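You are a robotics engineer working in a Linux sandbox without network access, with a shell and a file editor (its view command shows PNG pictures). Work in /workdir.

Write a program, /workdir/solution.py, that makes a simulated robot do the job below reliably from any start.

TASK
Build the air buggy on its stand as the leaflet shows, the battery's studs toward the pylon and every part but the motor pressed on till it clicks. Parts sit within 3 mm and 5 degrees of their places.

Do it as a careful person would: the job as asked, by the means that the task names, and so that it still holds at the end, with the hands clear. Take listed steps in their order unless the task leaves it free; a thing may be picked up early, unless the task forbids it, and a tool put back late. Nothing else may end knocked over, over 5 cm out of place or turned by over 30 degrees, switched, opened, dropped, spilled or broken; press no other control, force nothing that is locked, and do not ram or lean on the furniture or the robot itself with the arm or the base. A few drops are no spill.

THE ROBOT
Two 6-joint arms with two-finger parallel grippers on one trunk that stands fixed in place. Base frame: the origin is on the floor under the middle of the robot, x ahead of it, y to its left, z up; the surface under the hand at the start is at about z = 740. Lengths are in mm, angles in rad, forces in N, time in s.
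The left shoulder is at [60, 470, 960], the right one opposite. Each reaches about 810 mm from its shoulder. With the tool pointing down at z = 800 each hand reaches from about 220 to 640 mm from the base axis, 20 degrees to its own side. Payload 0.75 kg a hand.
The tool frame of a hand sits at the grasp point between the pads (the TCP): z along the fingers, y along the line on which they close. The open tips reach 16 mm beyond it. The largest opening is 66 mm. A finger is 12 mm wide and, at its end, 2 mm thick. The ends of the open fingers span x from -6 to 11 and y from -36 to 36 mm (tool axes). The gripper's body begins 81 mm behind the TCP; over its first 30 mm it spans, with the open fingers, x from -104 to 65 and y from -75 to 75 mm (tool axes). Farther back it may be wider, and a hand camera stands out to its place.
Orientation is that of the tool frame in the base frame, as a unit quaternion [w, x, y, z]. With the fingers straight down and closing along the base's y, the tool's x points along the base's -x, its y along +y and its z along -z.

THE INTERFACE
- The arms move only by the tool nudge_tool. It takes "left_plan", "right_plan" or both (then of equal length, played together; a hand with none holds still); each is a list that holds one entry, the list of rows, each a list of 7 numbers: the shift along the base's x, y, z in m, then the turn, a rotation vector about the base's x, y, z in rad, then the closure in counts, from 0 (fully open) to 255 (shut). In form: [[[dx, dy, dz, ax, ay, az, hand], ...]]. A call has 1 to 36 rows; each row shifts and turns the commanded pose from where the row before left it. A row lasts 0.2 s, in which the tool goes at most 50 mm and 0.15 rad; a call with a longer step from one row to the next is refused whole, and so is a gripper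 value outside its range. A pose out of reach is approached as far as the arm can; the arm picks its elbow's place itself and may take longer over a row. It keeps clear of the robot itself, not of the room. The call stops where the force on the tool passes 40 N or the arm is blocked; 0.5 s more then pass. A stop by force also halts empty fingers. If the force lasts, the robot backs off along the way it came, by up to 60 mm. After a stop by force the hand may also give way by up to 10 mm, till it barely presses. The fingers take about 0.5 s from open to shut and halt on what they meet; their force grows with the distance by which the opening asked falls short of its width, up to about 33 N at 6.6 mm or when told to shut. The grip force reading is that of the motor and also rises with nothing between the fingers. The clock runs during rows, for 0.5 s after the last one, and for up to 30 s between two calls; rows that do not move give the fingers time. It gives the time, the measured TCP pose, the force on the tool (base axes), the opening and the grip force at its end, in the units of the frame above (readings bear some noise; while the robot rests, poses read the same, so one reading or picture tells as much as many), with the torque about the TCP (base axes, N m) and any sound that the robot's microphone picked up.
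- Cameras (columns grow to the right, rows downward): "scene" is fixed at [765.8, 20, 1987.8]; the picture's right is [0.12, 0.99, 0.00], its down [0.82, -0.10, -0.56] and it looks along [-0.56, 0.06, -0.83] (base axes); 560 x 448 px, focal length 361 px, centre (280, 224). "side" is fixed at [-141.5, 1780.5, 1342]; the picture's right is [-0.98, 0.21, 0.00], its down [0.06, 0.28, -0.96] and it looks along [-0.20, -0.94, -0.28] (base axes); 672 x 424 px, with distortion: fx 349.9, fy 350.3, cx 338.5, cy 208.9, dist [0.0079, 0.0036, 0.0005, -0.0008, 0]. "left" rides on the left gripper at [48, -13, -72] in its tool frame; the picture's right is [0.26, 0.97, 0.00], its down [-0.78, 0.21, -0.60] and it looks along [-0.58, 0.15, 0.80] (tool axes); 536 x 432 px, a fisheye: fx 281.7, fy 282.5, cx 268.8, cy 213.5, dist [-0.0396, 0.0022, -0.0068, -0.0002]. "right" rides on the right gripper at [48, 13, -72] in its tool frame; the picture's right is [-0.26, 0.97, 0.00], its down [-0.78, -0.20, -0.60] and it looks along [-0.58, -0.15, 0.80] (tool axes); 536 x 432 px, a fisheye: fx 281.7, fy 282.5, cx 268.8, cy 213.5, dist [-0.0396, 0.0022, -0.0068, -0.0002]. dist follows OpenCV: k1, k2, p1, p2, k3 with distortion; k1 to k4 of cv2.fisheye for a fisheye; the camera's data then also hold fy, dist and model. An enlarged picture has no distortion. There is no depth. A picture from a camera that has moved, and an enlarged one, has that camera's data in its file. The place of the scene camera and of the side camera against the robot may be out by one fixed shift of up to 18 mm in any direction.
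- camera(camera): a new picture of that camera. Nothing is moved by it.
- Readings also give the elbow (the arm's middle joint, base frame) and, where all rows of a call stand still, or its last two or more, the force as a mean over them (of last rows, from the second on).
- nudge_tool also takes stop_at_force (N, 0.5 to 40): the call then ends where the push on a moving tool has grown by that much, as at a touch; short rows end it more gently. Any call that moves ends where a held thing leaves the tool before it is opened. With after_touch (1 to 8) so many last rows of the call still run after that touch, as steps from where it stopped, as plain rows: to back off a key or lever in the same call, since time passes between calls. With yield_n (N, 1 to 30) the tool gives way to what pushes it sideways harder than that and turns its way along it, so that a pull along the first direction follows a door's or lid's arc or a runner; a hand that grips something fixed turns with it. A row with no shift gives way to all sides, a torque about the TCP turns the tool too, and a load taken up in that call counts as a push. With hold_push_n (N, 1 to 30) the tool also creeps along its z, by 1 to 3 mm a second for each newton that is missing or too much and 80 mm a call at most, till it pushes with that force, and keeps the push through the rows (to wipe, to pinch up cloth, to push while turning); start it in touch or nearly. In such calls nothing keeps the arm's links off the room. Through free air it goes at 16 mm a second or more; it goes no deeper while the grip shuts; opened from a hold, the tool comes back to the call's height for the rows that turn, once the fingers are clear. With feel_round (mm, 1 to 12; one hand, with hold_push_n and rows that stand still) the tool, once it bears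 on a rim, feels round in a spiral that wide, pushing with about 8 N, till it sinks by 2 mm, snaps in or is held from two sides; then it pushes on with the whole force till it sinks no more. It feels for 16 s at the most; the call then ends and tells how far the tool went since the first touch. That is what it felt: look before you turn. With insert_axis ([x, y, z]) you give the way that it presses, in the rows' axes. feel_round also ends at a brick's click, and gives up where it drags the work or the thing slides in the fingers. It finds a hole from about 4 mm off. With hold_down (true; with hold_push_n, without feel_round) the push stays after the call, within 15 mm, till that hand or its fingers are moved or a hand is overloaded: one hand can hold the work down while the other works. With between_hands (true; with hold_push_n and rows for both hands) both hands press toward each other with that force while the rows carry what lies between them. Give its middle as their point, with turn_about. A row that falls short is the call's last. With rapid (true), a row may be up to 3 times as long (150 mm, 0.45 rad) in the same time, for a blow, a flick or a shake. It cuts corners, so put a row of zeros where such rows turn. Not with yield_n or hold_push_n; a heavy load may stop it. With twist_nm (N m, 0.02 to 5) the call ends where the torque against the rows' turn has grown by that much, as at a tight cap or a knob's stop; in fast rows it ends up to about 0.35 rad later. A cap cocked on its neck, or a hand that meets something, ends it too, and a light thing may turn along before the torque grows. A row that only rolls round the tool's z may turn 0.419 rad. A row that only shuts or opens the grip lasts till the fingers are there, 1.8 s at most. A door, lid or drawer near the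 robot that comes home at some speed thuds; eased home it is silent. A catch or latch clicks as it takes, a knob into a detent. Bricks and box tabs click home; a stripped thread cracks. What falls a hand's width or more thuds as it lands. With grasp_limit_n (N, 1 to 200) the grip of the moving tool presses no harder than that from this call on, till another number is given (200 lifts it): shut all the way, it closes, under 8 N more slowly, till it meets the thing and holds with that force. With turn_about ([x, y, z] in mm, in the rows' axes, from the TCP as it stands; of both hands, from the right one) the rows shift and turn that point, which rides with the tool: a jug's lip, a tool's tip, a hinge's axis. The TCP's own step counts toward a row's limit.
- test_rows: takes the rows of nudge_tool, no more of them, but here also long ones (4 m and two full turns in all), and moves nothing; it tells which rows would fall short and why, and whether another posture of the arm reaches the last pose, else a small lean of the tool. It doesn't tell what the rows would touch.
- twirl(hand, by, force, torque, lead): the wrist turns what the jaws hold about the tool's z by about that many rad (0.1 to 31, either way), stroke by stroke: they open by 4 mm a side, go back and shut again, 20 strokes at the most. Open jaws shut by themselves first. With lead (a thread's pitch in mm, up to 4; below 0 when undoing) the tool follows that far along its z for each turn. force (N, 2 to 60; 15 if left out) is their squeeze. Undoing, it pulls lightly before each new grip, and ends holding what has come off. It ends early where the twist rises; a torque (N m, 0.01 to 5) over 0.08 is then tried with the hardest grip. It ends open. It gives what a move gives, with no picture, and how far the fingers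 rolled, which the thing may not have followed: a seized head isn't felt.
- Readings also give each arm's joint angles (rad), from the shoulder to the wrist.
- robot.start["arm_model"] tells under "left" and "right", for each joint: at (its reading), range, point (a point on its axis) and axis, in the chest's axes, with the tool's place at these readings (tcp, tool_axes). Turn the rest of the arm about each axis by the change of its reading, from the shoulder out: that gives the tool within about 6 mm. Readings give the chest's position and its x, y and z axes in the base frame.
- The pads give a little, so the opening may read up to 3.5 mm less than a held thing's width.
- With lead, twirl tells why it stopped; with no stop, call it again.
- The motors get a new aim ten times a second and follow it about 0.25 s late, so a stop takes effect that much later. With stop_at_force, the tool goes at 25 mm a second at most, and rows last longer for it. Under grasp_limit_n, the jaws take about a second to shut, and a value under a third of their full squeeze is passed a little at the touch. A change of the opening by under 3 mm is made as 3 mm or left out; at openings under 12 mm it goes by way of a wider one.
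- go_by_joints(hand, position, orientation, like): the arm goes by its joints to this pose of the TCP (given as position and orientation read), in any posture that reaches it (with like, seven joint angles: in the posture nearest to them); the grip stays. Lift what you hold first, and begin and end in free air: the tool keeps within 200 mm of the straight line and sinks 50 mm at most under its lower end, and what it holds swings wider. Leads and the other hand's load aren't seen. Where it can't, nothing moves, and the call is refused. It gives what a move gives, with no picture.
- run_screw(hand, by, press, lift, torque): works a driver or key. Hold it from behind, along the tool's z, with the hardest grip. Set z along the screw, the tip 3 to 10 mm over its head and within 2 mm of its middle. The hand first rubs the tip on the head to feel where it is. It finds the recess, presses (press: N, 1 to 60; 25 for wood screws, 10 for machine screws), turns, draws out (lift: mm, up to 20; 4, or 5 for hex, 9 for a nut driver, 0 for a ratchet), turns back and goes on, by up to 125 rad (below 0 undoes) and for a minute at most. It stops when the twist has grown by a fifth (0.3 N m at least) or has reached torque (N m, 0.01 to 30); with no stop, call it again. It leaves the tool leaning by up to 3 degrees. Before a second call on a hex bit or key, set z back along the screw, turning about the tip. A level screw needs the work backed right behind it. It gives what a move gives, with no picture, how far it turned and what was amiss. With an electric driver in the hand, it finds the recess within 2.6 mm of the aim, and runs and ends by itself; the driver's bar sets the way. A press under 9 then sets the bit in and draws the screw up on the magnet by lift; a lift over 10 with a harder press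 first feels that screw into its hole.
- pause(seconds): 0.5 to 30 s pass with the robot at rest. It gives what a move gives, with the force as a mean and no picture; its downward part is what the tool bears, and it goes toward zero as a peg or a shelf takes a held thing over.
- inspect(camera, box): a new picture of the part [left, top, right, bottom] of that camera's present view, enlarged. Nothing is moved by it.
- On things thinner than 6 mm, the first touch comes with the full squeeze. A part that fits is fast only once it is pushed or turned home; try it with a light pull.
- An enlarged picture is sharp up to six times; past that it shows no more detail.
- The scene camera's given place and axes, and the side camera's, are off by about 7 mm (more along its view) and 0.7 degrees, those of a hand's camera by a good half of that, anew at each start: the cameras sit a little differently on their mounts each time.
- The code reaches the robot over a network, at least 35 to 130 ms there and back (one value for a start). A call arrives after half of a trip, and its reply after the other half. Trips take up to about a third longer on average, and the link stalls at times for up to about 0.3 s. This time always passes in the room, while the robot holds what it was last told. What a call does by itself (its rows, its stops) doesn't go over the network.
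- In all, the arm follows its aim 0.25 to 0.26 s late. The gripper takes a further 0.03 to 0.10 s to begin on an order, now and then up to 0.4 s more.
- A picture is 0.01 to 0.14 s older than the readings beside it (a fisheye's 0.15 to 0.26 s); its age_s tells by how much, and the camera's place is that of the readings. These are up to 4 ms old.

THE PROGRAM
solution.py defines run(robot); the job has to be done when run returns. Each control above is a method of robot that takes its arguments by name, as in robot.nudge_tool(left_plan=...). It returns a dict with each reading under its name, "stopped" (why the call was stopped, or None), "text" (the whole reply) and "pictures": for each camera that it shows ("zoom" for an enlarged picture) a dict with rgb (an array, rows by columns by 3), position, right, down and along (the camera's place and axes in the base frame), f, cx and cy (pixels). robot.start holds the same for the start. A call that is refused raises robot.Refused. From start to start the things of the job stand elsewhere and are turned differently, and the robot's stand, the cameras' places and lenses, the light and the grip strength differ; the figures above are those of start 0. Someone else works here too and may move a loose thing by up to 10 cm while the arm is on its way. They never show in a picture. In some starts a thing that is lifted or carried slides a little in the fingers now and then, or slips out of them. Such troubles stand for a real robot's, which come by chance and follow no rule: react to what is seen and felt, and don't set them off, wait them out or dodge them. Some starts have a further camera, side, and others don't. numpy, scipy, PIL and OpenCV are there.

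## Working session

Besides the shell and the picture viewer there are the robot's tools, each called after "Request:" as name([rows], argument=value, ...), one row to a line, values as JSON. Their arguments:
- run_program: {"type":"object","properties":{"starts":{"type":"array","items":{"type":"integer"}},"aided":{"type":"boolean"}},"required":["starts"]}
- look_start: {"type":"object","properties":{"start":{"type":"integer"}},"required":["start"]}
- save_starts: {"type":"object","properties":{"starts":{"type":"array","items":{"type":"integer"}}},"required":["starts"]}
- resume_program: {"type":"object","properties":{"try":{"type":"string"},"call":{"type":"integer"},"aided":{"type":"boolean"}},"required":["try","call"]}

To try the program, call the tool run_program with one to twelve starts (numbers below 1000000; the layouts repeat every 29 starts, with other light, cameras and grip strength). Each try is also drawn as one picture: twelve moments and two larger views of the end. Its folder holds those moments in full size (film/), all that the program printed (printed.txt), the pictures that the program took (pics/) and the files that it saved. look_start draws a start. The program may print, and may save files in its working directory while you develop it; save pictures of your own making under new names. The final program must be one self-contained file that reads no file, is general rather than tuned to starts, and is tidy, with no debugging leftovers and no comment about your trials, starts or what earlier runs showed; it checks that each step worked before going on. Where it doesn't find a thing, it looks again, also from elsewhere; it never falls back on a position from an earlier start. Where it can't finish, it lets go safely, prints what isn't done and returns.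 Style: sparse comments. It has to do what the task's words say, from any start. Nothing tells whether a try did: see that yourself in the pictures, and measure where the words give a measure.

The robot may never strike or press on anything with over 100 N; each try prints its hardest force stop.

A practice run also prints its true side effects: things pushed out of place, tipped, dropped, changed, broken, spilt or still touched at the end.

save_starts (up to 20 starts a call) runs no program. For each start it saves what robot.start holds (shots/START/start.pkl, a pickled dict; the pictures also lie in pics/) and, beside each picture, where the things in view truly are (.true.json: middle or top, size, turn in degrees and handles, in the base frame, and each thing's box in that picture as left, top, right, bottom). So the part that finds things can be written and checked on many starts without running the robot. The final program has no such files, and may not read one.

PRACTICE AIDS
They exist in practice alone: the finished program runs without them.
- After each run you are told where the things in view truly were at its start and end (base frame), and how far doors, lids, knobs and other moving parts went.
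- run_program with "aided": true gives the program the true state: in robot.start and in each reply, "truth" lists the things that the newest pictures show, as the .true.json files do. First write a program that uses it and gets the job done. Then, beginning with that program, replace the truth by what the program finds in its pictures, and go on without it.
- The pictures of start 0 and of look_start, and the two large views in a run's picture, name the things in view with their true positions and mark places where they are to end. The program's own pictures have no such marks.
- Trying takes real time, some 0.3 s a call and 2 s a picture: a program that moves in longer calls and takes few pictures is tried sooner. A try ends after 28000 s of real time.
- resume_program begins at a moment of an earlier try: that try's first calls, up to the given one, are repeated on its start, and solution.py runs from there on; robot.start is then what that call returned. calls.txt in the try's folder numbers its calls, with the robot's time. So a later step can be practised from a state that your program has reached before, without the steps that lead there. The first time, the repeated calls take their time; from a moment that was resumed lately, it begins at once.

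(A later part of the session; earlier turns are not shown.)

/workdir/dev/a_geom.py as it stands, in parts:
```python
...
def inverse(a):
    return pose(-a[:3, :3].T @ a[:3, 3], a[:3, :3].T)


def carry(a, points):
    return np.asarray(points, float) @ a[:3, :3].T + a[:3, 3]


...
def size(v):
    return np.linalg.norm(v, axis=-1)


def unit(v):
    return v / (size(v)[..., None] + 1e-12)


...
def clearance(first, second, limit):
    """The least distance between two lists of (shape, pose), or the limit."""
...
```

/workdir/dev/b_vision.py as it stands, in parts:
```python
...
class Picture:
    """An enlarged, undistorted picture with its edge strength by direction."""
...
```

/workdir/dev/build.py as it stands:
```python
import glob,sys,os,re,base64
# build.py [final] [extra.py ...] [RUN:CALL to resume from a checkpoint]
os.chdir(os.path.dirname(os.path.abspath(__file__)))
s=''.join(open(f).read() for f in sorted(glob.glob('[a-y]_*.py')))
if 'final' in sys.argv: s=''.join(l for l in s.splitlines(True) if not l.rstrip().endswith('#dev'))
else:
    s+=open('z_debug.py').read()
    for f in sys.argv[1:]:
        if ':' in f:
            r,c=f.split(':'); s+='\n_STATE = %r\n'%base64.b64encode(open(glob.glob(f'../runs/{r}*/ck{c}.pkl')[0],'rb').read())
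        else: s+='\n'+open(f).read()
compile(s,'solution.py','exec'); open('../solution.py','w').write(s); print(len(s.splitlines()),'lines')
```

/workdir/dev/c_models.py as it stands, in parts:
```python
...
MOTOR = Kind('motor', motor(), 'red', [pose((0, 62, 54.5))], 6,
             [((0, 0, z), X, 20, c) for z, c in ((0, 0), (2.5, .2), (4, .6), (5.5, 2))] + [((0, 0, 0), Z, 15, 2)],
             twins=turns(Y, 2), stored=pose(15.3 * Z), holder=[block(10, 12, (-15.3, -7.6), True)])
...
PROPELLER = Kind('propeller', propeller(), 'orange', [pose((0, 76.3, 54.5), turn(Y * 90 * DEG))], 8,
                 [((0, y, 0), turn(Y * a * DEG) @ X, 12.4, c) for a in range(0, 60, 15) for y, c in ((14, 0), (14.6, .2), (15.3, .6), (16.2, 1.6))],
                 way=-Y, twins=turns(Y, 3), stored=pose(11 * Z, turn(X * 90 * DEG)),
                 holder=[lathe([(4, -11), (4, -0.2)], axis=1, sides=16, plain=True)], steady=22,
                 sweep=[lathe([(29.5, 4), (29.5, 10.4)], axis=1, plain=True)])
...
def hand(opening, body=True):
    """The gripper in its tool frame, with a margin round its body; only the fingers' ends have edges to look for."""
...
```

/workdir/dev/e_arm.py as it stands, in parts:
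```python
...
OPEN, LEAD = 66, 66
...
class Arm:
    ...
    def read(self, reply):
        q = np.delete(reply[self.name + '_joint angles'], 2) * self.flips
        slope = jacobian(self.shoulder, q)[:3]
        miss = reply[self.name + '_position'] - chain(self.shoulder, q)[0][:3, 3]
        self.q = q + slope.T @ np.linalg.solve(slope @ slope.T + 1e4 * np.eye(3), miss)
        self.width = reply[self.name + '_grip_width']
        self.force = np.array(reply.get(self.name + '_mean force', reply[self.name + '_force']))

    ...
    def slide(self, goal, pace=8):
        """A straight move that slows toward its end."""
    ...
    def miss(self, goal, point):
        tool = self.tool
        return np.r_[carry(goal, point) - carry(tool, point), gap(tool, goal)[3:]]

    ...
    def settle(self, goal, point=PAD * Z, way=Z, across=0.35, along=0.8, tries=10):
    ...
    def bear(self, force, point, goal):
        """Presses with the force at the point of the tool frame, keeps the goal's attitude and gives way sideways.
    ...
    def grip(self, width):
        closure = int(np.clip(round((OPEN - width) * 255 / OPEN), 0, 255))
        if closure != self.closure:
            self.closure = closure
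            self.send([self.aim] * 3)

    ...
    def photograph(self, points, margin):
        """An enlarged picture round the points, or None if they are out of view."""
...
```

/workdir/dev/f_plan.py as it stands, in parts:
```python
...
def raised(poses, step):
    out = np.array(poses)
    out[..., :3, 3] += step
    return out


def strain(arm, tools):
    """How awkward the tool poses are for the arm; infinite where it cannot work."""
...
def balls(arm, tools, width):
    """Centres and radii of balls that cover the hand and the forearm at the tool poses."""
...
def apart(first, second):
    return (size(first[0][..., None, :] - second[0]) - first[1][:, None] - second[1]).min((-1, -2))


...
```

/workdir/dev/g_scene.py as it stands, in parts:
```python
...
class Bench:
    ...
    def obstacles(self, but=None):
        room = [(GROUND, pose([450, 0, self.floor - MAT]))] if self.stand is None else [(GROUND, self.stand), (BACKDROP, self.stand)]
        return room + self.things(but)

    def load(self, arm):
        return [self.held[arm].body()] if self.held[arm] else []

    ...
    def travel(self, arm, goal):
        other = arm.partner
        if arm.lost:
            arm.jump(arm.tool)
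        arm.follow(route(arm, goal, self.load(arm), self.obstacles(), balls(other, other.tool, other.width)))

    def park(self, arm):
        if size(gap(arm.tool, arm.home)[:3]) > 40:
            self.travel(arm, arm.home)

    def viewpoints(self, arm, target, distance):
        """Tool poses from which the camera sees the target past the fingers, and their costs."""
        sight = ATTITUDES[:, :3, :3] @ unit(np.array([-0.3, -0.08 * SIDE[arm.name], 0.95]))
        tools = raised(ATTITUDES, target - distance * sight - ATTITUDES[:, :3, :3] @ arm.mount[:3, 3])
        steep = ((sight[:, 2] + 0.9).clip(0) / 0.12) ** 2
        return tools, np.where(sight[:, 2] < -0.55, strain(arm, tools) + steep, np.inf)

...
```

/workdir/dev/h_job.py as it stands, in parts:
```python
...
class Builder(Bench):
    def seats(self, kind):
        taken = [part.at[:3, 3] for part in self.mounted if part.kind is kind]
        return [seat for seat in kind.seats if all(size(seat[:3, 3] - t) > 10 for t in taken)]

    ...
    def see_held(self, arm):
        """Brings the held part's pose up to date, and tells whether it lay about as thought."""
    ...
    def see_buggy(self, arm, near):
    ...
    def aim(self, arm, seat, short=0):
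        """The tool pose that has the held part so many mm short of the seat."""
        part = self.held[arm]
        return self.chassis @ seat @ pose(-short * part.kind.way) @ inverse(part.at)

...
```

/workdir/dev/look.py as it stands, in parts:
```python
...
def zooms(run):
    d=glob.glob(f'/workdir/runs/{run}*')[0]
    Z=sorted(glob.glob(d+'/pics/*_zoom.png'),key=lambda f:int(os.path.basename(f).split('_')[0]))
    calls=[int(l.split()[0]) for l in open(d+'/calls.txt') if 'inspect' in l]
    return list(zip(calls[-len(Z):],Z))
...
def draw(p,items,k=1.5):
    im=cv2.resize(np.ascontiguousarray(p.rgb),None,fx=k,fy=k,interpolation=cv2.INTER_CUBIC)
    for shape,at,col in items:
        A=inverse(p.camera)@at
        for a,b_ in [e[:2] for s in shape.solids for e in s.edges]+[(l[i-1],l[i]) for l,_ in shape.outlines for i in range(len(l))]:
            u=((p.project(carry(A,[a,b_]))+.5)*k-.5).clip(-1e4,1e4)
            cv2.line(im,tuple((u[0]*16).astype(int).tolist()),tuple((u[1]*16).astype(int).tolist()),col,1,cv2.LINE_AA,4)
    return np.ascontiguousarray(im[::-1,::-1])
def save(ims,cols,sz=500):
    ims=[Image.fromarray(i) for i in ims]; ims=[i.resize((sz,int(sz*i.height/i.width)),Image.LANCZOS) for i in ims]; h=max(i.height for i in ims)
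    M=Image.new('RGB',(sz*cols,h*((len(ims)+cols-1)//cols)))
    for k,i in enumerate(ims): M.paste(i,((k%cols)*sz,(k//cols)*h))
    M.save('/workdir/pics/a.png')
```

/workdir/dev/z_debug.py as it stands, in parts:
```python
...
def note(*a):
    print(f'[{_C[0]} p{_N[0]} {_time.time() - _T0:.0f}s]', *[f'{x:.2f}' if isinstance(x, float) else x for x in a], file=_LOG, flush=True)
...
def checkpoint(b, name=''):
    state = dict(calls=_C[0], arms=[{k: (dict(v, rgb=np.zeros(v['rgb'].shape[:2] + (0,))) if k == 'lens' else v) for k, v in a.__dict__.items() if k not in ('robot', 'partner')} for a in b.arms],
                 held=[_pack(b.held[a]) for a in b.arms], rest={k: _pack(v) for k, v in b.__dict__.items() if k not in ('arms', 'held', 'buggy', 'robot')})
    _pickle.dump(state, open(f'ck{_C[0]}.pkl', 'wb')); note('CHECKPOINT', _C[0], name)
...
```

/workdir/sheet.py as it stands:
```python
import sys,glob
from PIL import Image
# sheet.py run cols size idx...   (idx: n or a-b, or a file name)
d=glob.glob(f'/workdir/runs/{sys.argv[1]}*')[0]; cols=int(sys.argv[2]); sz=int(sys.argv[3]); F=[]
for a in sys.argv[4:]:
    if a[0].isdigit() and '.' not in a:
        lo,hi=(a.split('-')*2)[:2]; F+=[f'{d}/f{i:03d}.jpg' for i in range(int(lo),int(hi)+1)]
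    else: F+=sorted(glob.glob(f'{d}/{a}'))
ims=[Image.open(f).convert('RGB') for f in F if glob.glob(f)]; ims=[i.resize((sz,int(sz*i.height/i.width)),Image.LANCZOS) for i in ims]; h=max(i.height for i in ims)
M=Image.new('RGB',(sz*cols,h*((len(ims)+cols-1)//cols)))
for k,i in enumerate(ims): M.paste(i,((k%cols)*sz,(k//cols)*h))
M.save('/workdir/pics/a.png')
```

```bash
cd /workdir; ./lg 027 'chain' 200 | cut -c1-170 | head -120
```

```text
[834 p0 3s] CHECKPOINT 834 propeller
[834 p0 3s] plan propeller 8.44
[838 p1 6s] part propeller 0.86 [0.62 1.64 -2.32 0.19 -1.32 0.02]
[854 p1 14s] shut 10.50 12.40 [-0.73 -0.28 -1.05 -0.35 0.07 -0.03]
[858 p2 17s] part propeller 0.80 [0.78 0.3 1.52 9.45 -7.44 0.98]
[858 p2 17s] plan propeller 8.55
[861 p3 22s] part propeller 0.78 [0.02 -0.03 0.15 0.13 -0.17 0.03]
[867 p3 25s] down [0.39 0. 1.25 0.19 -0.21 -0.01] [1.5 2.3 1.1]
[870 p3 27s] plan propeller 2.49
[877 p4 32s] part propeller 0.80 [-2.04 -2.3 -2.98 -0.06 -0.09 -2.22]
[887 p4 37s] shut 10.60 12.40 [-0.49 -0.03 -0.39 -0.35 -0.33 -0.13]
[891 p5 39s] part propeller 0.65 [0.71 -0.12 0.77 -0.34 0.43 2.57]
[891 p5 40s] plan propeller 1.86
[895 p6 46s] buggy 0.47 [1.51 1.23 0.63 0.16 0.23 -0.42]
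[897 p7 47s] part propeller 0.72 [0.03 -0.1 -0.14 0.15 0.07 0.19]
[909 p7 57s] steady right 30.00 [-1.06 0.25 0.21 -0.21 0.4 -0.17] [0.1 0.8 27.7]
[911 p8 59s] buggy 0.50 [1.54 1.2 0.44 0.18 0.23 -0.42]
[913 p9 60s] part propeller 0.70 [0.03 -0.05 -0.09 0.33 0.21 -0.]
[914 p9 61s] in 10.43 [0.22 -0. 0.36] [-0.31 -0.08 0.22] [0.1 0.3 0.5]
[915 p9 62s] in 9.73 [-0.28 0. -0.22] [0.06 -0.02 0.12] [-1.7 1.8 1.7]
[916 p9 62s] in 7.63 [-0.87 0.01 -0.55] [0.12 0.16 -0.24] [-1.4 0. 0.7]
[917 p9 63s] in 6.70 [-0.27 0. 0.08] [-0.07 -0.11 -0.23] [-3.1 1.3 1.6]
[918 p9 64s] in 6.05 [1.09 -0.01 1.07] [-0.31 -0.02 0.12] [-4. 0.9 1.4]
[919 p9 64s] in 4.51 [0.49 -0. 0.] [-0.22 -0.02 0.18] [-3.7 2.3 1.4]
[920 p9 65s] bear 4 4.03 [-0.09 0. -0.33] [-0.14 0.21 0.05] [-3.8 7.5 2.1]
[921 p9 66s] bear 7 3.87 [-0.18 0. -0.17] [-0.3 0.01 0.05] [-3.8 10.9 2.1]
[922 p9 66s] bear 10 3.53 [-0.5 0. -0.51] [-0.2 0.33 0.03] [-3.4 15.5 2.9]
[923 p9 67s] bear 13 3.51 [-0.31 0. -0.7] [-0.18 0.33 0.06] [-3.5 18.1 4.2]
[924 p9 67s] bear 16 3.31 [-0.1 0. -0.71] [-0.18 0.33 0.09] [-2.3 20.9 2.8]
[925 p9 68s] bear 18 2.98 [-0.05 0. -0.79] [-0.22 0.55 0.25] [-2.6 23.9 3.9]
[926 p9 69s] TEXT stops so far: 1 | stopped in row 2 (left hand): the arm was blocked; the commanded pose is now the measured one
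[927 p9 70s] seated 0 3.06 [-2.31 0.02 -4.07] [-0.24 0.5 -0.08] [1. -0.5 -3.2]
[931 p9 74s] TROUBLE the propeller did not go home
[935 p9 77s] plan propeller 1.87
[942 p10 83s] buggy 0.47 [1.2 0.51 0.69 0.13 0.35 -0.44]
[944 p11 85s] part propeller 0.72 [0.01 -0.02 -0.05 0.35 0.45 0.07]
[957 p11 95s] steady right 30.00 [-0.08 -0.53 0.38 0.08 0.33 -0.27] [-0.7 1. 26.9]
[959 p12 97s] buggy 0.47 [1.45 1.17 0.73 -0. 0.34 -0.74]
[961 p13 99s] part propeller 0.72 [-0. 0.02 -0.02 0.22 0.2 0.01]
[962 p13 100s] in 11.10 [2.06 -0.02 1.9] [-0.17 -0.51 0.16] [-3.5 0.4 1.]
[963 p13 101s] in 10.25 [0.29 -0. 0.23] [-0.03 -0.08 0.25] [-2.9 1.6 1.]
[964 p13 101s] in 9.26 [-1.9 0.03 -0.43] [0.08 0.43 -0.14] [-0.6 0.2 0.1]
[965 p13 102s] in 8.98 [-1.19 0.02 -0.65] [0.12 0.55 0.06] [2. -0.5 0.9]
[966 p13 103s] in 8.68 [0.85 -0.01 0.67] [-0.16 0. 0.34] [1.5 -0.8 -0.2]
[967 p13 103s] in 8.47 [0.99 -0.01 0.65] [-0.11 -0.44 0.18] [2.2 -0.5 0.2]
[968 p13 104s] in 8.31 [0.93 -0.01 0.53] [-0.08 -0.14 0.22] [0.9 -1.1 -0.9]
[969 p13 104s] in 8.36 [-0.92 0.01 0.] [0.03 0.19 -0.16] [-0.2 0.1 0.8]
[970 p13 105s] in 8.38 [-0.4 0.01 0.1] [-0. 0.24 0.05] [-1.5 0.1 1.]
[971 p13 106s] in 7.68 [0.15 -0. 0.3] [-0.02 0.23 0.14] [-2.4 0.8 1.9]
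[972 p13 106s] in 6.38 [1.2 -0.02 0.29] [-0.02 -0.14 0.19] [-3.2 0.5 1.1]
[973 p13 107s] in 4.69 [0.93 -0.01 -0.51] [0.06 -0.18 0.22] [-3.5 1.7 2.]
[974 p13 108s] bear 4 4.10 [0.35 -0.01 -0.51] [0.05 -0.08 0.05] [-1.9 5.8 2.3]
[975 p13 108s] bear 7 4.03 [0.37 -0.01 -0.44] [0.02 -0.06 0.04] [-0.8 9.8 2.7]
[976 p13 109s] bear 10 3.85 [0.32 -0. -0.3] [-0.06 -0.24 -0.05] [-1.7 13.8 3.4]
[977 p13 110s] bear 13 3.74 [0.3 -0. -0.18] [-0.1 -0.39 -0.12] [-0.8 17.1 4.2]
[978 p13 110s] bear 16 3.55 [0.21 -0. -0.49] [-0.05 -0.11 -0.05] [-2.2 20.4 4.5]
[979 p13 112s] seated 0 3.87 [0.18 -0. -0.05] [-0.2 -0.14 0.05] [2.8 -0.7 -1.1]
[983 p13 117s] TROUBLE the propeller did not go home
[987 p13 119s] plan propeller 1.91
[992 p14 127s] buggy 0.48 [1.33 0.8 0.67 0.19 0.3 -0.5]
[994 p15 128s] part propeller 0.72 [0.01 -0.05 -0.12 0.39 0.35 0.11]
[1003 p15 138s] steady right 30.00 [-1.21 -1.05 -0.03 0.33 0.44 -0.54] [-1.6 -0.9 25.5]
[1005 p16 140s] buggy 0.50 [1.7 0.76 0.57 0.12 0.34 -0.42]
[1007 p17 142s] part propeller 0.72 [0.01 -0.02 -0.04 0.13 0.16 0.04]
[1008 p17 143s] in 10.90 [-0.69 0.01 0.8] [0.06 -0.09 -0.07] [0.2 -0.1 1.3]
[1009 p17 144s] in 9.90 [0.97 -0.01 -0.53] [0.38 -0.16 0.27] [-3.1 1.6 1.7]
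[1010 p17 145s] in 9.77 [0.86 -0.01 -0.54] [0.38 -0.13 0.3] [-2.4 0.5 0.9]
[1011 p17 146s] in 9.53 [-0.21 0. -0.25] [0.16 0.01 0.23] [-3.7 0.8 2.]
[1012 p17 146s] in 7.75 [-0.95 0.01 -0.49] [0.22 -0.03 -0.11] [-0.9 0.8 1.2]
[1013 p17 147s] in 5.85 [-0.4 0. 0.65] [-0.1 0.14 -0.16] [-1. 0.4 0.4]
[1014 p17 148s] in 5.51 [0.12 -0. 1.02] [-0.2 0.25 0.08] [-2.1 1.9 1.2]
[1015 p17 149s] in 4.74 [0.51 -0. 0.45] [-0.05 -0.16 0.05] [-2.6 1.8 1.5]
[1016 p17 150s] bear 4 4.55 [0.18 -0. 0.21] [0.01 -0.17 -0.04] [-3.4 6.8 1.7]
[1017 p17 150s] bear 7 4.34 [-0.06 0. 0.24] [-0.03 -0.14 -0.11] [-3.7 10.8 3.7]
[1018 p17 151s] bear 10 4.25 [-0.06 0. 0.13] [-0.02 -0.13 -0.1] [-4.9 14.8 4.1]
[1019 p17 152s] bear 13 4.05 [0.24 -0. 0.04] [-0.01 -0.24 -0.09] [-2.5 17.9 3.8]
[1020 p17 153s] bear 16 3.84 [0.23 -0. -0.09] [0.04 -0.07 -0.08] [-1.4 20.7 3.4]
[1021 p17 155s] seated 0 4.14 [0.37 -0. 0.47] [-0.11 -0.22 0.03] [2.9 0.1 -1.6]
[1025 p17 160s] TROUBLE the propeller did not go home
[1029 p17 163s] GAVE UP the propeller did not go home
```

```bash
cd /workdir; python sheet.py 027 3 560 1 4 5 6 7 8
```

```text
(no output)
```

View /workdir/pics/a.png

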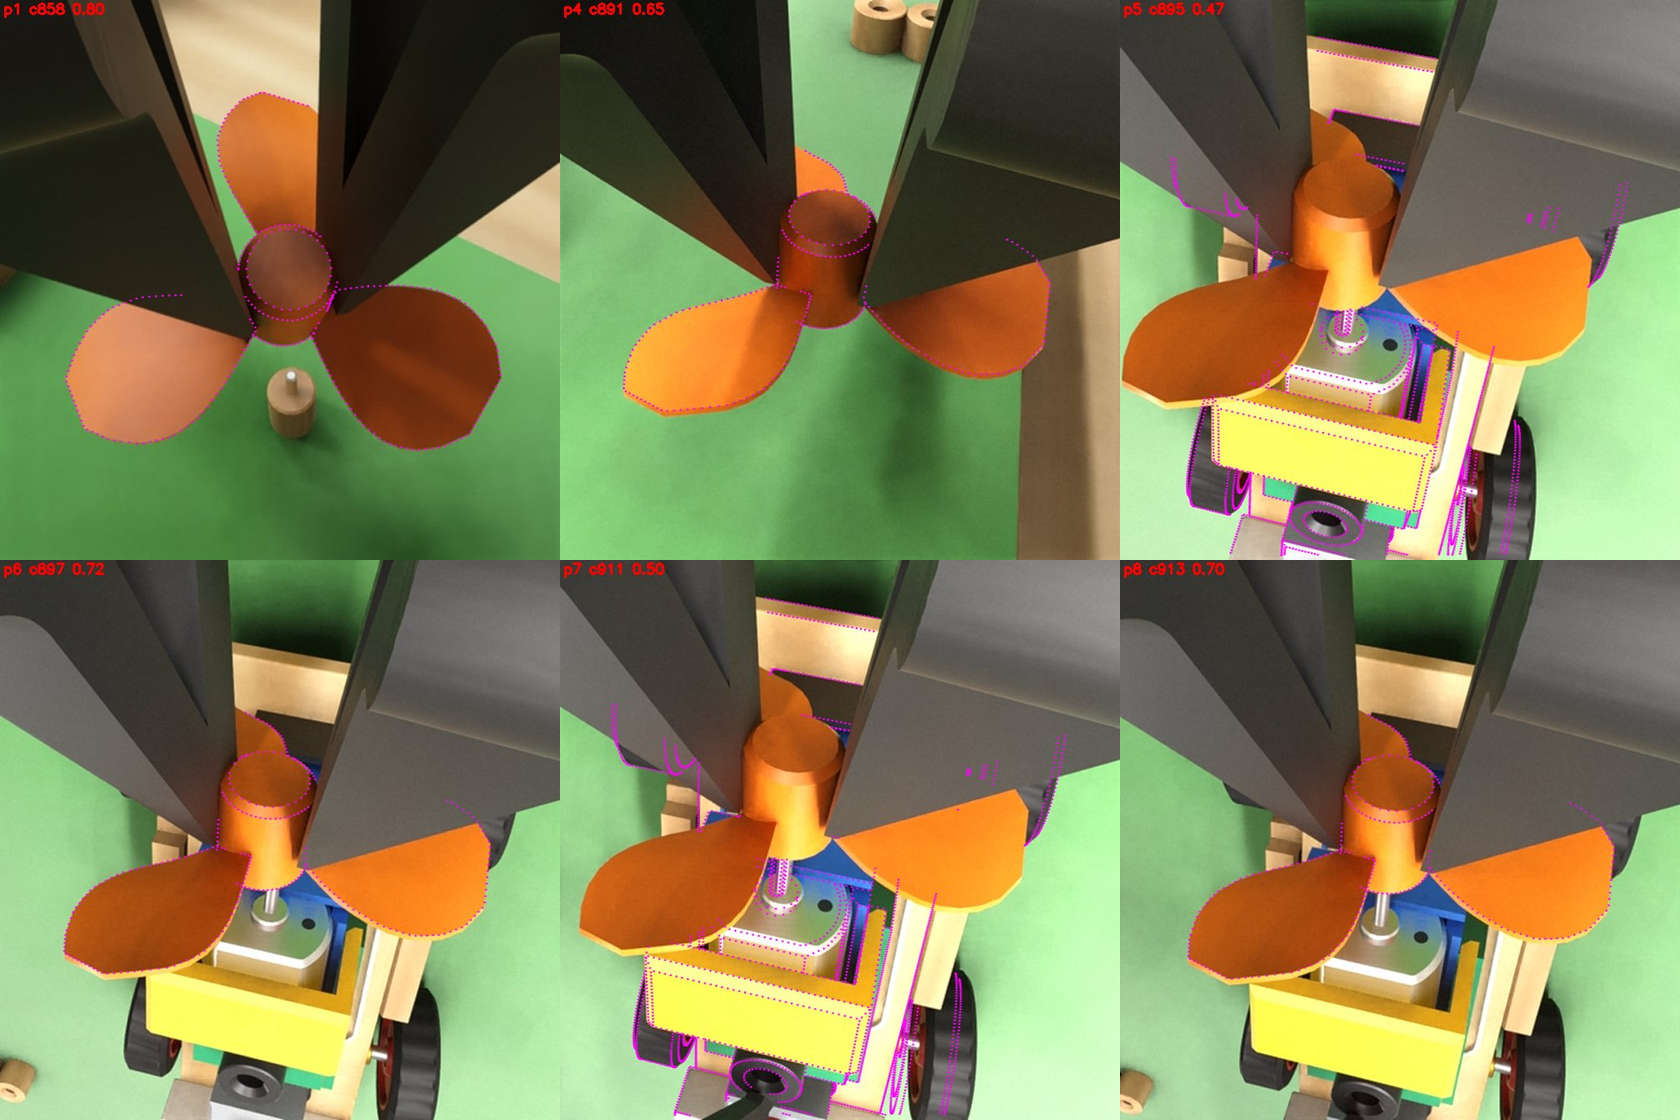

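```bash
cd /workdir/dev; cat > x_prop.txt <<'E'
def _mount(self, arm, place):
    part, kind, helper = self.held[arm], self.held[arm].kind, arm.partner
    seat, way = inverse(self.chassis) @ place, place[:3, :3] @ kind.way
    self.park(helper)
    self.travel(arm, raised(self.aim(arm, seat, kind.travel + 12), 6 * Z))
    self.see_buggy(arm, place[:3, 3]); self.see_held(arm)
    arm.slide(self.aim(arm, seat, kind.travel + 10), 3)
    target = carry(self.chassis, [0, 84, 54.5])
    tools, cost = self.viewpoints(helper, target, 165)
    sight = unit(target - (tools @ helper.mount)[:, :3, 3])
    cost = strain(helper, tools) * 0.1 + 10 * size(sight - unit(np.array([0.8, 0.25, -0.6])))
    helper.grip(OPEN)
    for k in np.argsort(cost)[:200]:
        if apart(balls(helper, tools[k], OPEN), balls(arm, arm.tool, arm.width)) > 15 and clearance([(hand(OPEN), tools[k])], self.obstacles(), 20) >= 20:
            note('sight', sight[k]); self.travel(helper, tools[k]); break
    def snap(tag):
        p = helper.photograph([target + 3 * Y], 22); note('snap', tag, arm.miss(self.aim(arm, seat), carry(part.at, [0, 0, 0]))[:3])
        _pickle.dump((p.rgb, p.f, p.centre, p.camera, arm.tool @ part.at, self.chassis), open(f'side{tag}.pkl', 'wb'))
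    snap(0); self.see_buggy(arm, place[:3, 3]); self.see_held(arm)
    checkpoint(self, 'before push')
    nose, tail = carry(part.at, [(0, 0, 0), (0, 16, 0)])
    for k, d in enumerate((10, 7.5, 6)):
        arm.settle(self.aim(arm, seat, d), nose, way, 0.3, 0.5, 6); snap(k + 1)
    for f in (3, 6):
        arm.bear(f * way, tail, self.aim(arm, seat))
    snap(4)
    arm.bear(0 * way, tail, self.aim(arm, seat))
    raise SystemExit
Builder.mount = _mount
E
python build.py 025:834 x_prop.txt
```

```text
1609 lines
```

Request:
resume_program(try="025_start0", call=834)

```text
start 0: the program ran to its end; ended at 1620 s after 104 calls; force stops 0; side effects: bug propeller is still touched; picture: runs/028_start0/film.png
truly, at the start (base frame, mm): buggy motor middle [450.0, -130.0, 780.0], turned 0.0 degrees; buggy wheel middle [335.0, 277.0, 786.0], turned -90.0 degrees; buggy wheel middle [335.0, 201.0, 786.0], turned -90.0 degrees; buggy wheel middle [397.0, 277.0, 786.0], turned -90.0 degrees; buggy wheel middle [397.0, 201.0, 786.0], turned -90.0 degrees; motor pylon middle [520.0, -140.0, 791.0], turned -90.0 degrees; motor clamp middle [450.0, -215.0, 773.0], turned -90.0 degrees; buggy propeller middle [520.0, -220.0, 785.0], turned -90.0 degrees; purple block battery middle [375.0, -145.0, 774.0], turned -90.0 degrees; buggy cab middle [500.0, 240.0, 788.0], turned -90.0 degrees; roof beacon middle [385.0, -225.0, 783.0], turned -90.0 degrees; buggy switch middle [315.0, -140.0, 780.0], turned -90.0 degrees; buggy bumper middle [320.0, -215.0, 772.0], turned 0.0 degrees; front right axle middle [398.0, -33.0, 787.0], turned to 0.0 degrees (shut 0.0, open 360.0); buggy chassis middle [430.0, 18.0, 795.0], turned -90.0 degrees; rear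 right axle middle [398.0, 83.0, 787.0], turned to 0.0 degrees (shut 0.0, open 360.0)
truly, at the end (base frame, mm): buggy motor middle [432.0, 90.0, 852.0], turned -1.0 degrees; buggy wheel middle [472.0, -34.0, 787.0], turned 84.0 degrees; buggy wheel middle [394.0, -34.0, 787.0], turned 90.0 degrees; buggy wheel middle [394.0, 82.0, 787.0], turned -90.0 degrees; buggy wheel middle [467.0, 82.0, 787.0], turned -90.0 degrees; motor pylon middle [431.0, 86.0, 824.0], turned -90.0 degrees; motor clamp middle [431.0, 86.0, 855.0], turned 90.0 degrees; buggy propeller middle [429.0, 116.0, 849.0], turned 178.0 degrees; buggy cab middle [431.0, 24.0, 821.0], turned -90.0 degrees; buggy switch middle [431.0, -30.0, 812.0], turned 90.0 degrees; buggy bumper middle [431.0, -65.0, 804.0], turned -90.0 degrees; buggy chassis middle [431.0, 18.0, 795.0], turned -90.0 degrees; air buggy board middle [425.0, 25.0, 768.0], turned -90.0 degrees; air buggy leaflet middle [712.0, 101.0, 873.0], turned -94.0 degrees
truly, parts that move: front right axle turns from 0 (shut) to 360 (open) degrees: 0 at the start, 0 to 0 on the way, 0 at the end; rear right axle turns from 0 (shut) to 360 (open) degrees: 0 at the start, 0 to 0 on the way, 0 at the end; front left axle turns from 0 (shut) to 360 (open) degrees: -2.5 at the start, -2.5 to -2.5 on the way, -2.5 at the end
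```

```bash
cd /workdir; ./lg 028 'chain' 200 | cut -c1-170 | tail -22; cat > /tmp/t2.py <<'E'
exec(open('/workdir/dev/look.py').read())
ims=[]
for k in range(5):
    rgb,f,c,cam,at,ch=pickle.load(open(f'/workdir/runs/028_start0/side{k}.pkl','rb'))
    p=Picture(dict(rgb=rgb,f=f,cx=c[0]+.5,cy=c[1]+.5),cam)
    ims.append(draw(p,[]))
    if k==0: last=draw(p,[(PROPELLER.shape,at,(255,0,255)),(MOTOR.shape,ch@MOTOR.seats[0],(0,0,255))])
save(ims+[last],3,540)
E
python /tmp/t2.py
```

```text
[838 p1 6s] part propeller 0.87 [0.66 1.69 -2.34 0.2 -1.33 0.04]
[854 p1 14s] shut 10.40 12.40 [-0.74 -0.57 -1.56 -0.31 0.15 0.25]
[858 p2 17s] part propeller 0.76 [0.6 0.16 1.61 6.03 -5.17 0.57]
[858 p2 17s] plan propeller 8.44
[861 p3 21s] part propeller 0.73 [-0. -0.02 0.11 0.07 -0.21 0.07]
[865 p3 23s] down [-1.14 0.05 0.51 0.33 -0.01 -0.15] [-3.4 -3.2 0.9]
[868 p3 24s] plan propeller 2.43
[875 p4 29s] part propeller 0.81 [-2.12 -2.12 -3.4 -0. -0.11 0.12]
[886 p4 35s] shut 10.60 12.40 [-1.05 0.69 -0.84 0.06 0.04 -0.2]
[890 p5 38s] part propeller 0.52 [1.49 0.17 1.38 2.11 -1.19 19.69]
[890 p5 38s] plan propeller 1.71
[894 p6 45s] buggy 0.48 [1.42 0.82 0.61 0.12 0.13 -0.42]
[896 p7 46s] part propeller 0.68 [0.06 -0.08 0.11 -2.32 0.42 1.08]
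[898 p7 47s] sight [0.78 0.2 -0.59]
[902 p7 52s] snap 0 [-1.78 -17.8 0.29]
[904 p8 53s] buggy 0.49 [1.27 1.24 0.74 0.13 0. -0.48]
[906 p9 55s] part propeller 0.70 [-0.06 -0.05 -0.05 0.03 0.07 -0.25]
[906 p9 55s] CHECKPOINT 906 before push
[915 p9 58s] snap 1 [0.79 -9.58 0.8]
[924 p9 62s] snap 2 [0.52 -7.38 0.65]
[933 p9 65s] snap 3 [-0.42 -6.3 0.49]
[937 p9 68s] snap 4 [0.62 -2.42 1.05]
```

View /workdir/pics/a.png

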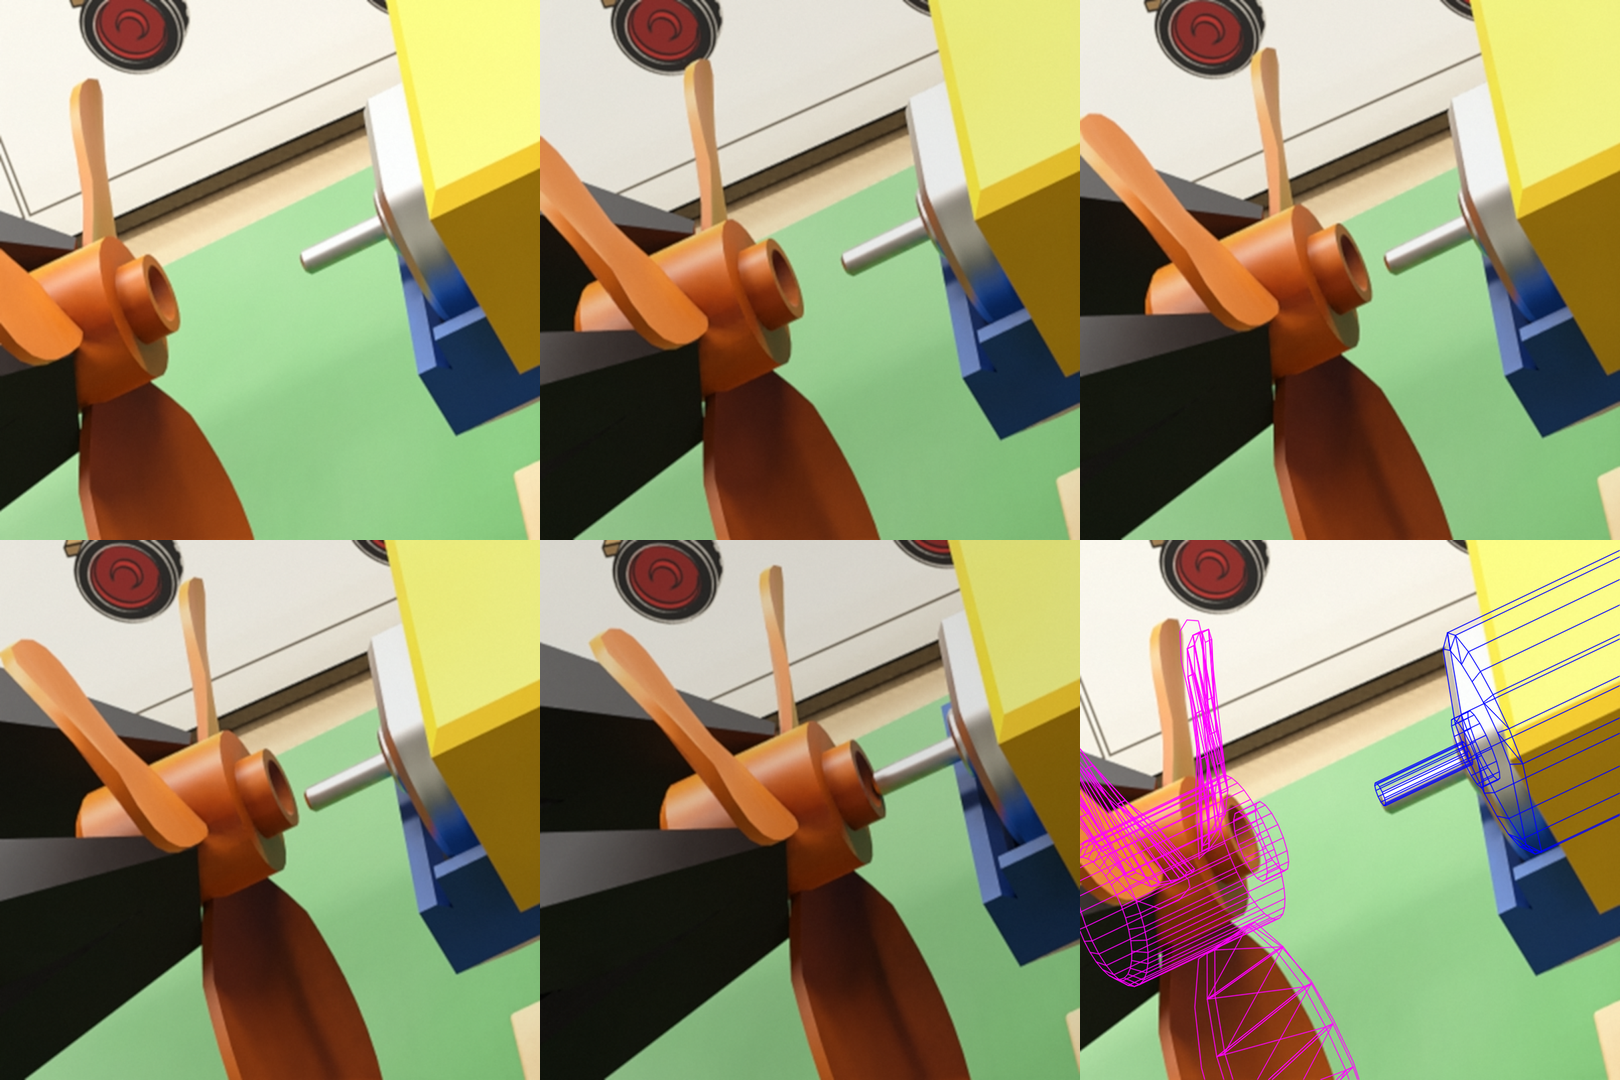

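```bash
cd /workdir/dev; cat old/dims.py; cat old/fit_pp.py | head -60; cat lib.py; python - <<'E'
exec(open('/workdir/dev/look.py').read())
print(zooms('028'))
E
```

```text
from lib import *
from scipy.spatial import cKDTree
def fitdims(make,par,views,fixed=(),iters=4,reaches=(7,5,3,2.5,2,2),sig=1.0,screens=None):
    """views: list of [Picture,pose]; refines par (dict) and poses."""
    free=[k for k in par if k not in fixed]; p0=dict(par)
    for it in range(iters):
        sh=make(**par); D=[]
        def key(s): 
            return np.c_[s.at,3*(s.left+s.right),3*np.abs(unit(s.run))]
        for k in free:
            s2=make(**{**par,k:par[k]+0.05}); j=cKDTree(key(s2)).query(key(sh))[1]
            d=s2.at[j]-sh.at; t=unit(s2.run[j]); d-=t*(d*t).sum(1)[:,None]; d[size(d)>0.2]=0; D.append(d/0.05)
        D=np.array(D); n=len(free); H=np.eye(n+6*len(views))*1e-4; g=np.zeros(len(H)); sc=[]
        H[:n,:n]+=np.eye(n)/sig**2; g[:n]+=np.array([p0[k]-par[k] for k in free])/sig**2
        reach=reaches[min(it,len(reaches)-1)]
        for i,v in enumerate(views):
            f=Fit([v[0]],sh,screens=v[2] if len(v)>2 else ())
            v[1],_,s=f.refine(v[1],v[1],spread(5,4),reaches=(reach+1,reach,reach)); sc.append(s)
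            idx=f.samples(v[1]); pts=carry(v[1],sh.at[idx]); idx=idx[v[0].inside(v[0].project(pts))&(pts[:,2]>15)]
            J,off,sure,ln=f.equations(v[1],idx,reach)
            Jd=np.einsum('kni,ni->nk',D[:,idx]@v[1][:3,:3].T,J[:,:3])
            A=np.zeros((len(idx),len(H))); A[:,:n]=Jd; A[:,n+6*i:n+6*i+6]=J
            w=sure*ln/25/(1+(off/(0.6*reach))**2)**2
            H+=A.T@(A*w[:,None]); g+=A.T@(w*off)
        st=np.linalg.solve(H,g); sd=np.sqrt(np.diag(np.linalg.inv(H)))
        for k,name in enumerate(free): par[name]+=st[k]
        for i,v in enumerate(views): v[1]=shifted(v[1],st[n+6*i:n+6*i+6])
    print(np.array(sc)); print(', '.join(f'{k}={par[k]:.2f}({sd[i]:.2f})' for i,k in enumerate(free)))
    return make(**par)
from dims import *
import sys
L10=pickle.load(open('/workdir/runs/010_start0/log.pkl','rb'))
L6=pickle.load(open('/workdir/runs/006_start0/log.pkl','rb'))
def wall(outer,inner,across,low,high,ch,axis):
    s=np.sign(outer); sec=[(outer,low),(outer,high),(inner+s*ch,high),(inner,high-ch),(inner,low)]
    return Solid([((a,b,z) if axis==0 else (b,a,z)) for a,z in sec for b in across])
def pylon(px,py,z1,z2,x,y,zf,ze,zs,ys,xi,yi,c,ce,hx,hy,hz,ix,iy):
    return Shape([block(px,py,(0,z1)),Solid(corners(px,py,[z1])+corners(x,y,(z2,zf)))]
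      +[wall(s*x,s*xi,(-ys,ys),zf,zs,c,0) for s in(-1,1)]+[wall(s*y,s*yi,(-x,x),zf,ze,ce,1) for s in(-1,1)]+[block(hx,hy,(0,hz))],[([(-ix,-iy,hz),(ix,-iy,hz),(ix,iy,hz),(-ix,iy,hz)],Z)])
R_=[6,9,13,17,21,24.5,27.3]
def prop(r,h,b,zc,rt,ct,at,**k):
    O=[]
    for j in range(3):
        st=[(R_[i],k[f'c{i}'],k[f'a{i}']) for i in range(7)]+[(rt,ct,at)]
        line=[(c,-rr,zc+a) for rr,c,a in st]+[(-c,-rr,zc-a) for rr,c,a in st[::-1]]
        O.append((carry(spin(Z*j*2*np.pi/3),line),Z))
    return Shape([lathe([(r,0),(r,h-b),(r-b,h)])],O)
M={'pylon':(pylon,dict(px=10.3,py=7.2,z1=39,z2=44,x=13,y=15.5,zf=47,ze=51,zs=53,ys=12.8,xi=10.4,yi=13,c=1.2,ce=1.2,hx=15.4,hy=12.6,hz=12,ix=11.4,iy=8.4),[520,-140,765],('y',)),
'prop':(prop,dict(r=6,h=16,b=1.2,zc=6.5,rt=29,ct=2.5,at=.9,**{f'c{i}':c for i,c in enumerate([3,5,7.8,9.2,9,7.8,5.5])},**{f'a{i}':a for i,a in enumerate([2.4,3.6,4.6,4.8,4,3,2])}),[520,-220,777],('h',))}
name=sys.argv[1]; mk,par,c,fx=M[name]; sh=mk(**par); views=[]
for l in L10+L6:
    if l['tag'].startswith(name) and l['tag']!='pylon 0 -25':
        pic=Picture(l['pic']); f=Fit([pic],sh); best=None
        for yaw in ((0,) if name=='pylon' else range(-20,21,5)):
          for s in (0.91,0.94,0.97,1,1.03,1.06):
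            T1=inverse(campose(l['pic']))@pose(c,turn(Z*yaw*DEG)); T1[:3,3]*=s
            a,v=f.slide(T1,22)
            if best is None or v>best[1]: best=a,v
        a,_,s=f.refine(best[0],best[0],spread(4,3)); views.append([pic,a,(),campose(l['pic'])])
sh=fitdims(mk,par,views,fixed=fx,iters=10,reaches=(10,9,7,6,5,4,3,2.5,2))
for v in views: print(gap(pose(c),v[3]@v[1])*[1,1,1,57,57,57])
sheet([overlay(v[0],[(Fit([v[0]],sh),v[1],(0,255,255) if name=='pylon' else (0,0,255))],2,crop=400) for v in views],4,f'/workdir/pics/{name}.png')
import os; os.environ["OMP_NUM_THREADS"]=os.environ["OPENBLAS_NUM_THREADS"]="1"
import glob,pickle,os
_d=os.path.dirname(os.path.abspath(__file__))
for _f in sorted(glob.glob(_d+'/[a-y]_*.py')): exec(compile(open(_f).read(),_f,'exec'))
from PIL import Image,ImageDraw
def campose(p): return pose(p['position'],np.array([p['right'],p['down'],p['along']]).T)
def overlay(pic,items,scale=1,rot=180,text='',crop=None):
    im=cv2.resize(np.ascontiguousarray(pic.rgb),None,fx=scale,fy=scale,interpolation=cv2.INTER_CUBIC)
    allp=[]
    for fit,at,col in items:
        pts,px,n,l=fit.trace(pic,at,fit.samples(at)); allp.append(px)
        for p,nn,ll in zip(px,n,l):
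            t=np.array([-nn[1],nn[0]])*min(ll,6)*0.3
            a=((p+0.5-t)*scale-0.5)*16; b=((p+0.5+t)*scale-0.5)*16
            cv2.line(im,tuple(int(v) for v in a),tuple(int(v) for v in b),col,1,cv2.LINE_AA,4)
    im=Image.fromarray(im)
    if crop:
        px=np.vstack(allp)*scale; c=(px.min(0)+px.max(0))/2; w=(px.max(0)-px.min(0)).max()/2+12*scale
        im=im.crop((int(c[0]-w),int(c[1]-w),int(c[0]+w),int(c[1]+w))).resize((crop,crop),Image.LANCZOS)
    im=im.rotate(rot); ImageDraw.Draw(im).text((3,3),text,fill=(255,0,255)); return im
def sheet(ims,cols,out='/workdir/pics/a.png'):
    w=max(i.width for i in ims);h=max(i.height for i in ims)
    M=Image.new('RGB',(w*cols,h*((len(ims)+cols-1)//cols)))
    for k,i in enumerate(ims): M.paste(i,((k%cols)*w,(k//cols)*h))
    M.save(out)
np.set_printoptions(precision=2,suppress=True,linewidth=170)
[(838, '/workdir/runs/028_start0/pics/901_zoom.png'), (858, '/workdir/runs/028_start0/pics/921_zoom.png'), (861, '/workdir/runs/028_start0/pics/924_zoom.png'), (875, '/workdir/runs/028_start0/pics/939_zoom.png'), (890, '/workdir/runs/028_start0/pics/954_zoom.png'), (894, '/workdir/runs/028_start0/pics/958_zoom.png'), (896, '/workdir/runs/028_start0/pics/960_zoom.png'), (902, '/workdir/runs/028_start0/pics/966_zoom.png'), (904, '/workdir/runs/028_start0/pics/968_zoom.png'), (906, '/workdir/runs/028_start0/pics/970_zoom.png'), (915, '/workdir/runs/028_start0/pics/979_zoom.png'), (924, '/workdir/runs/028_start0/pics/988_zoom.png'), (933, '/workdir/runs/028_start0/pics/997_zoom.png'), (937, '/workdir/runs/028_start0/pics/1001_zoom.png')]
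```

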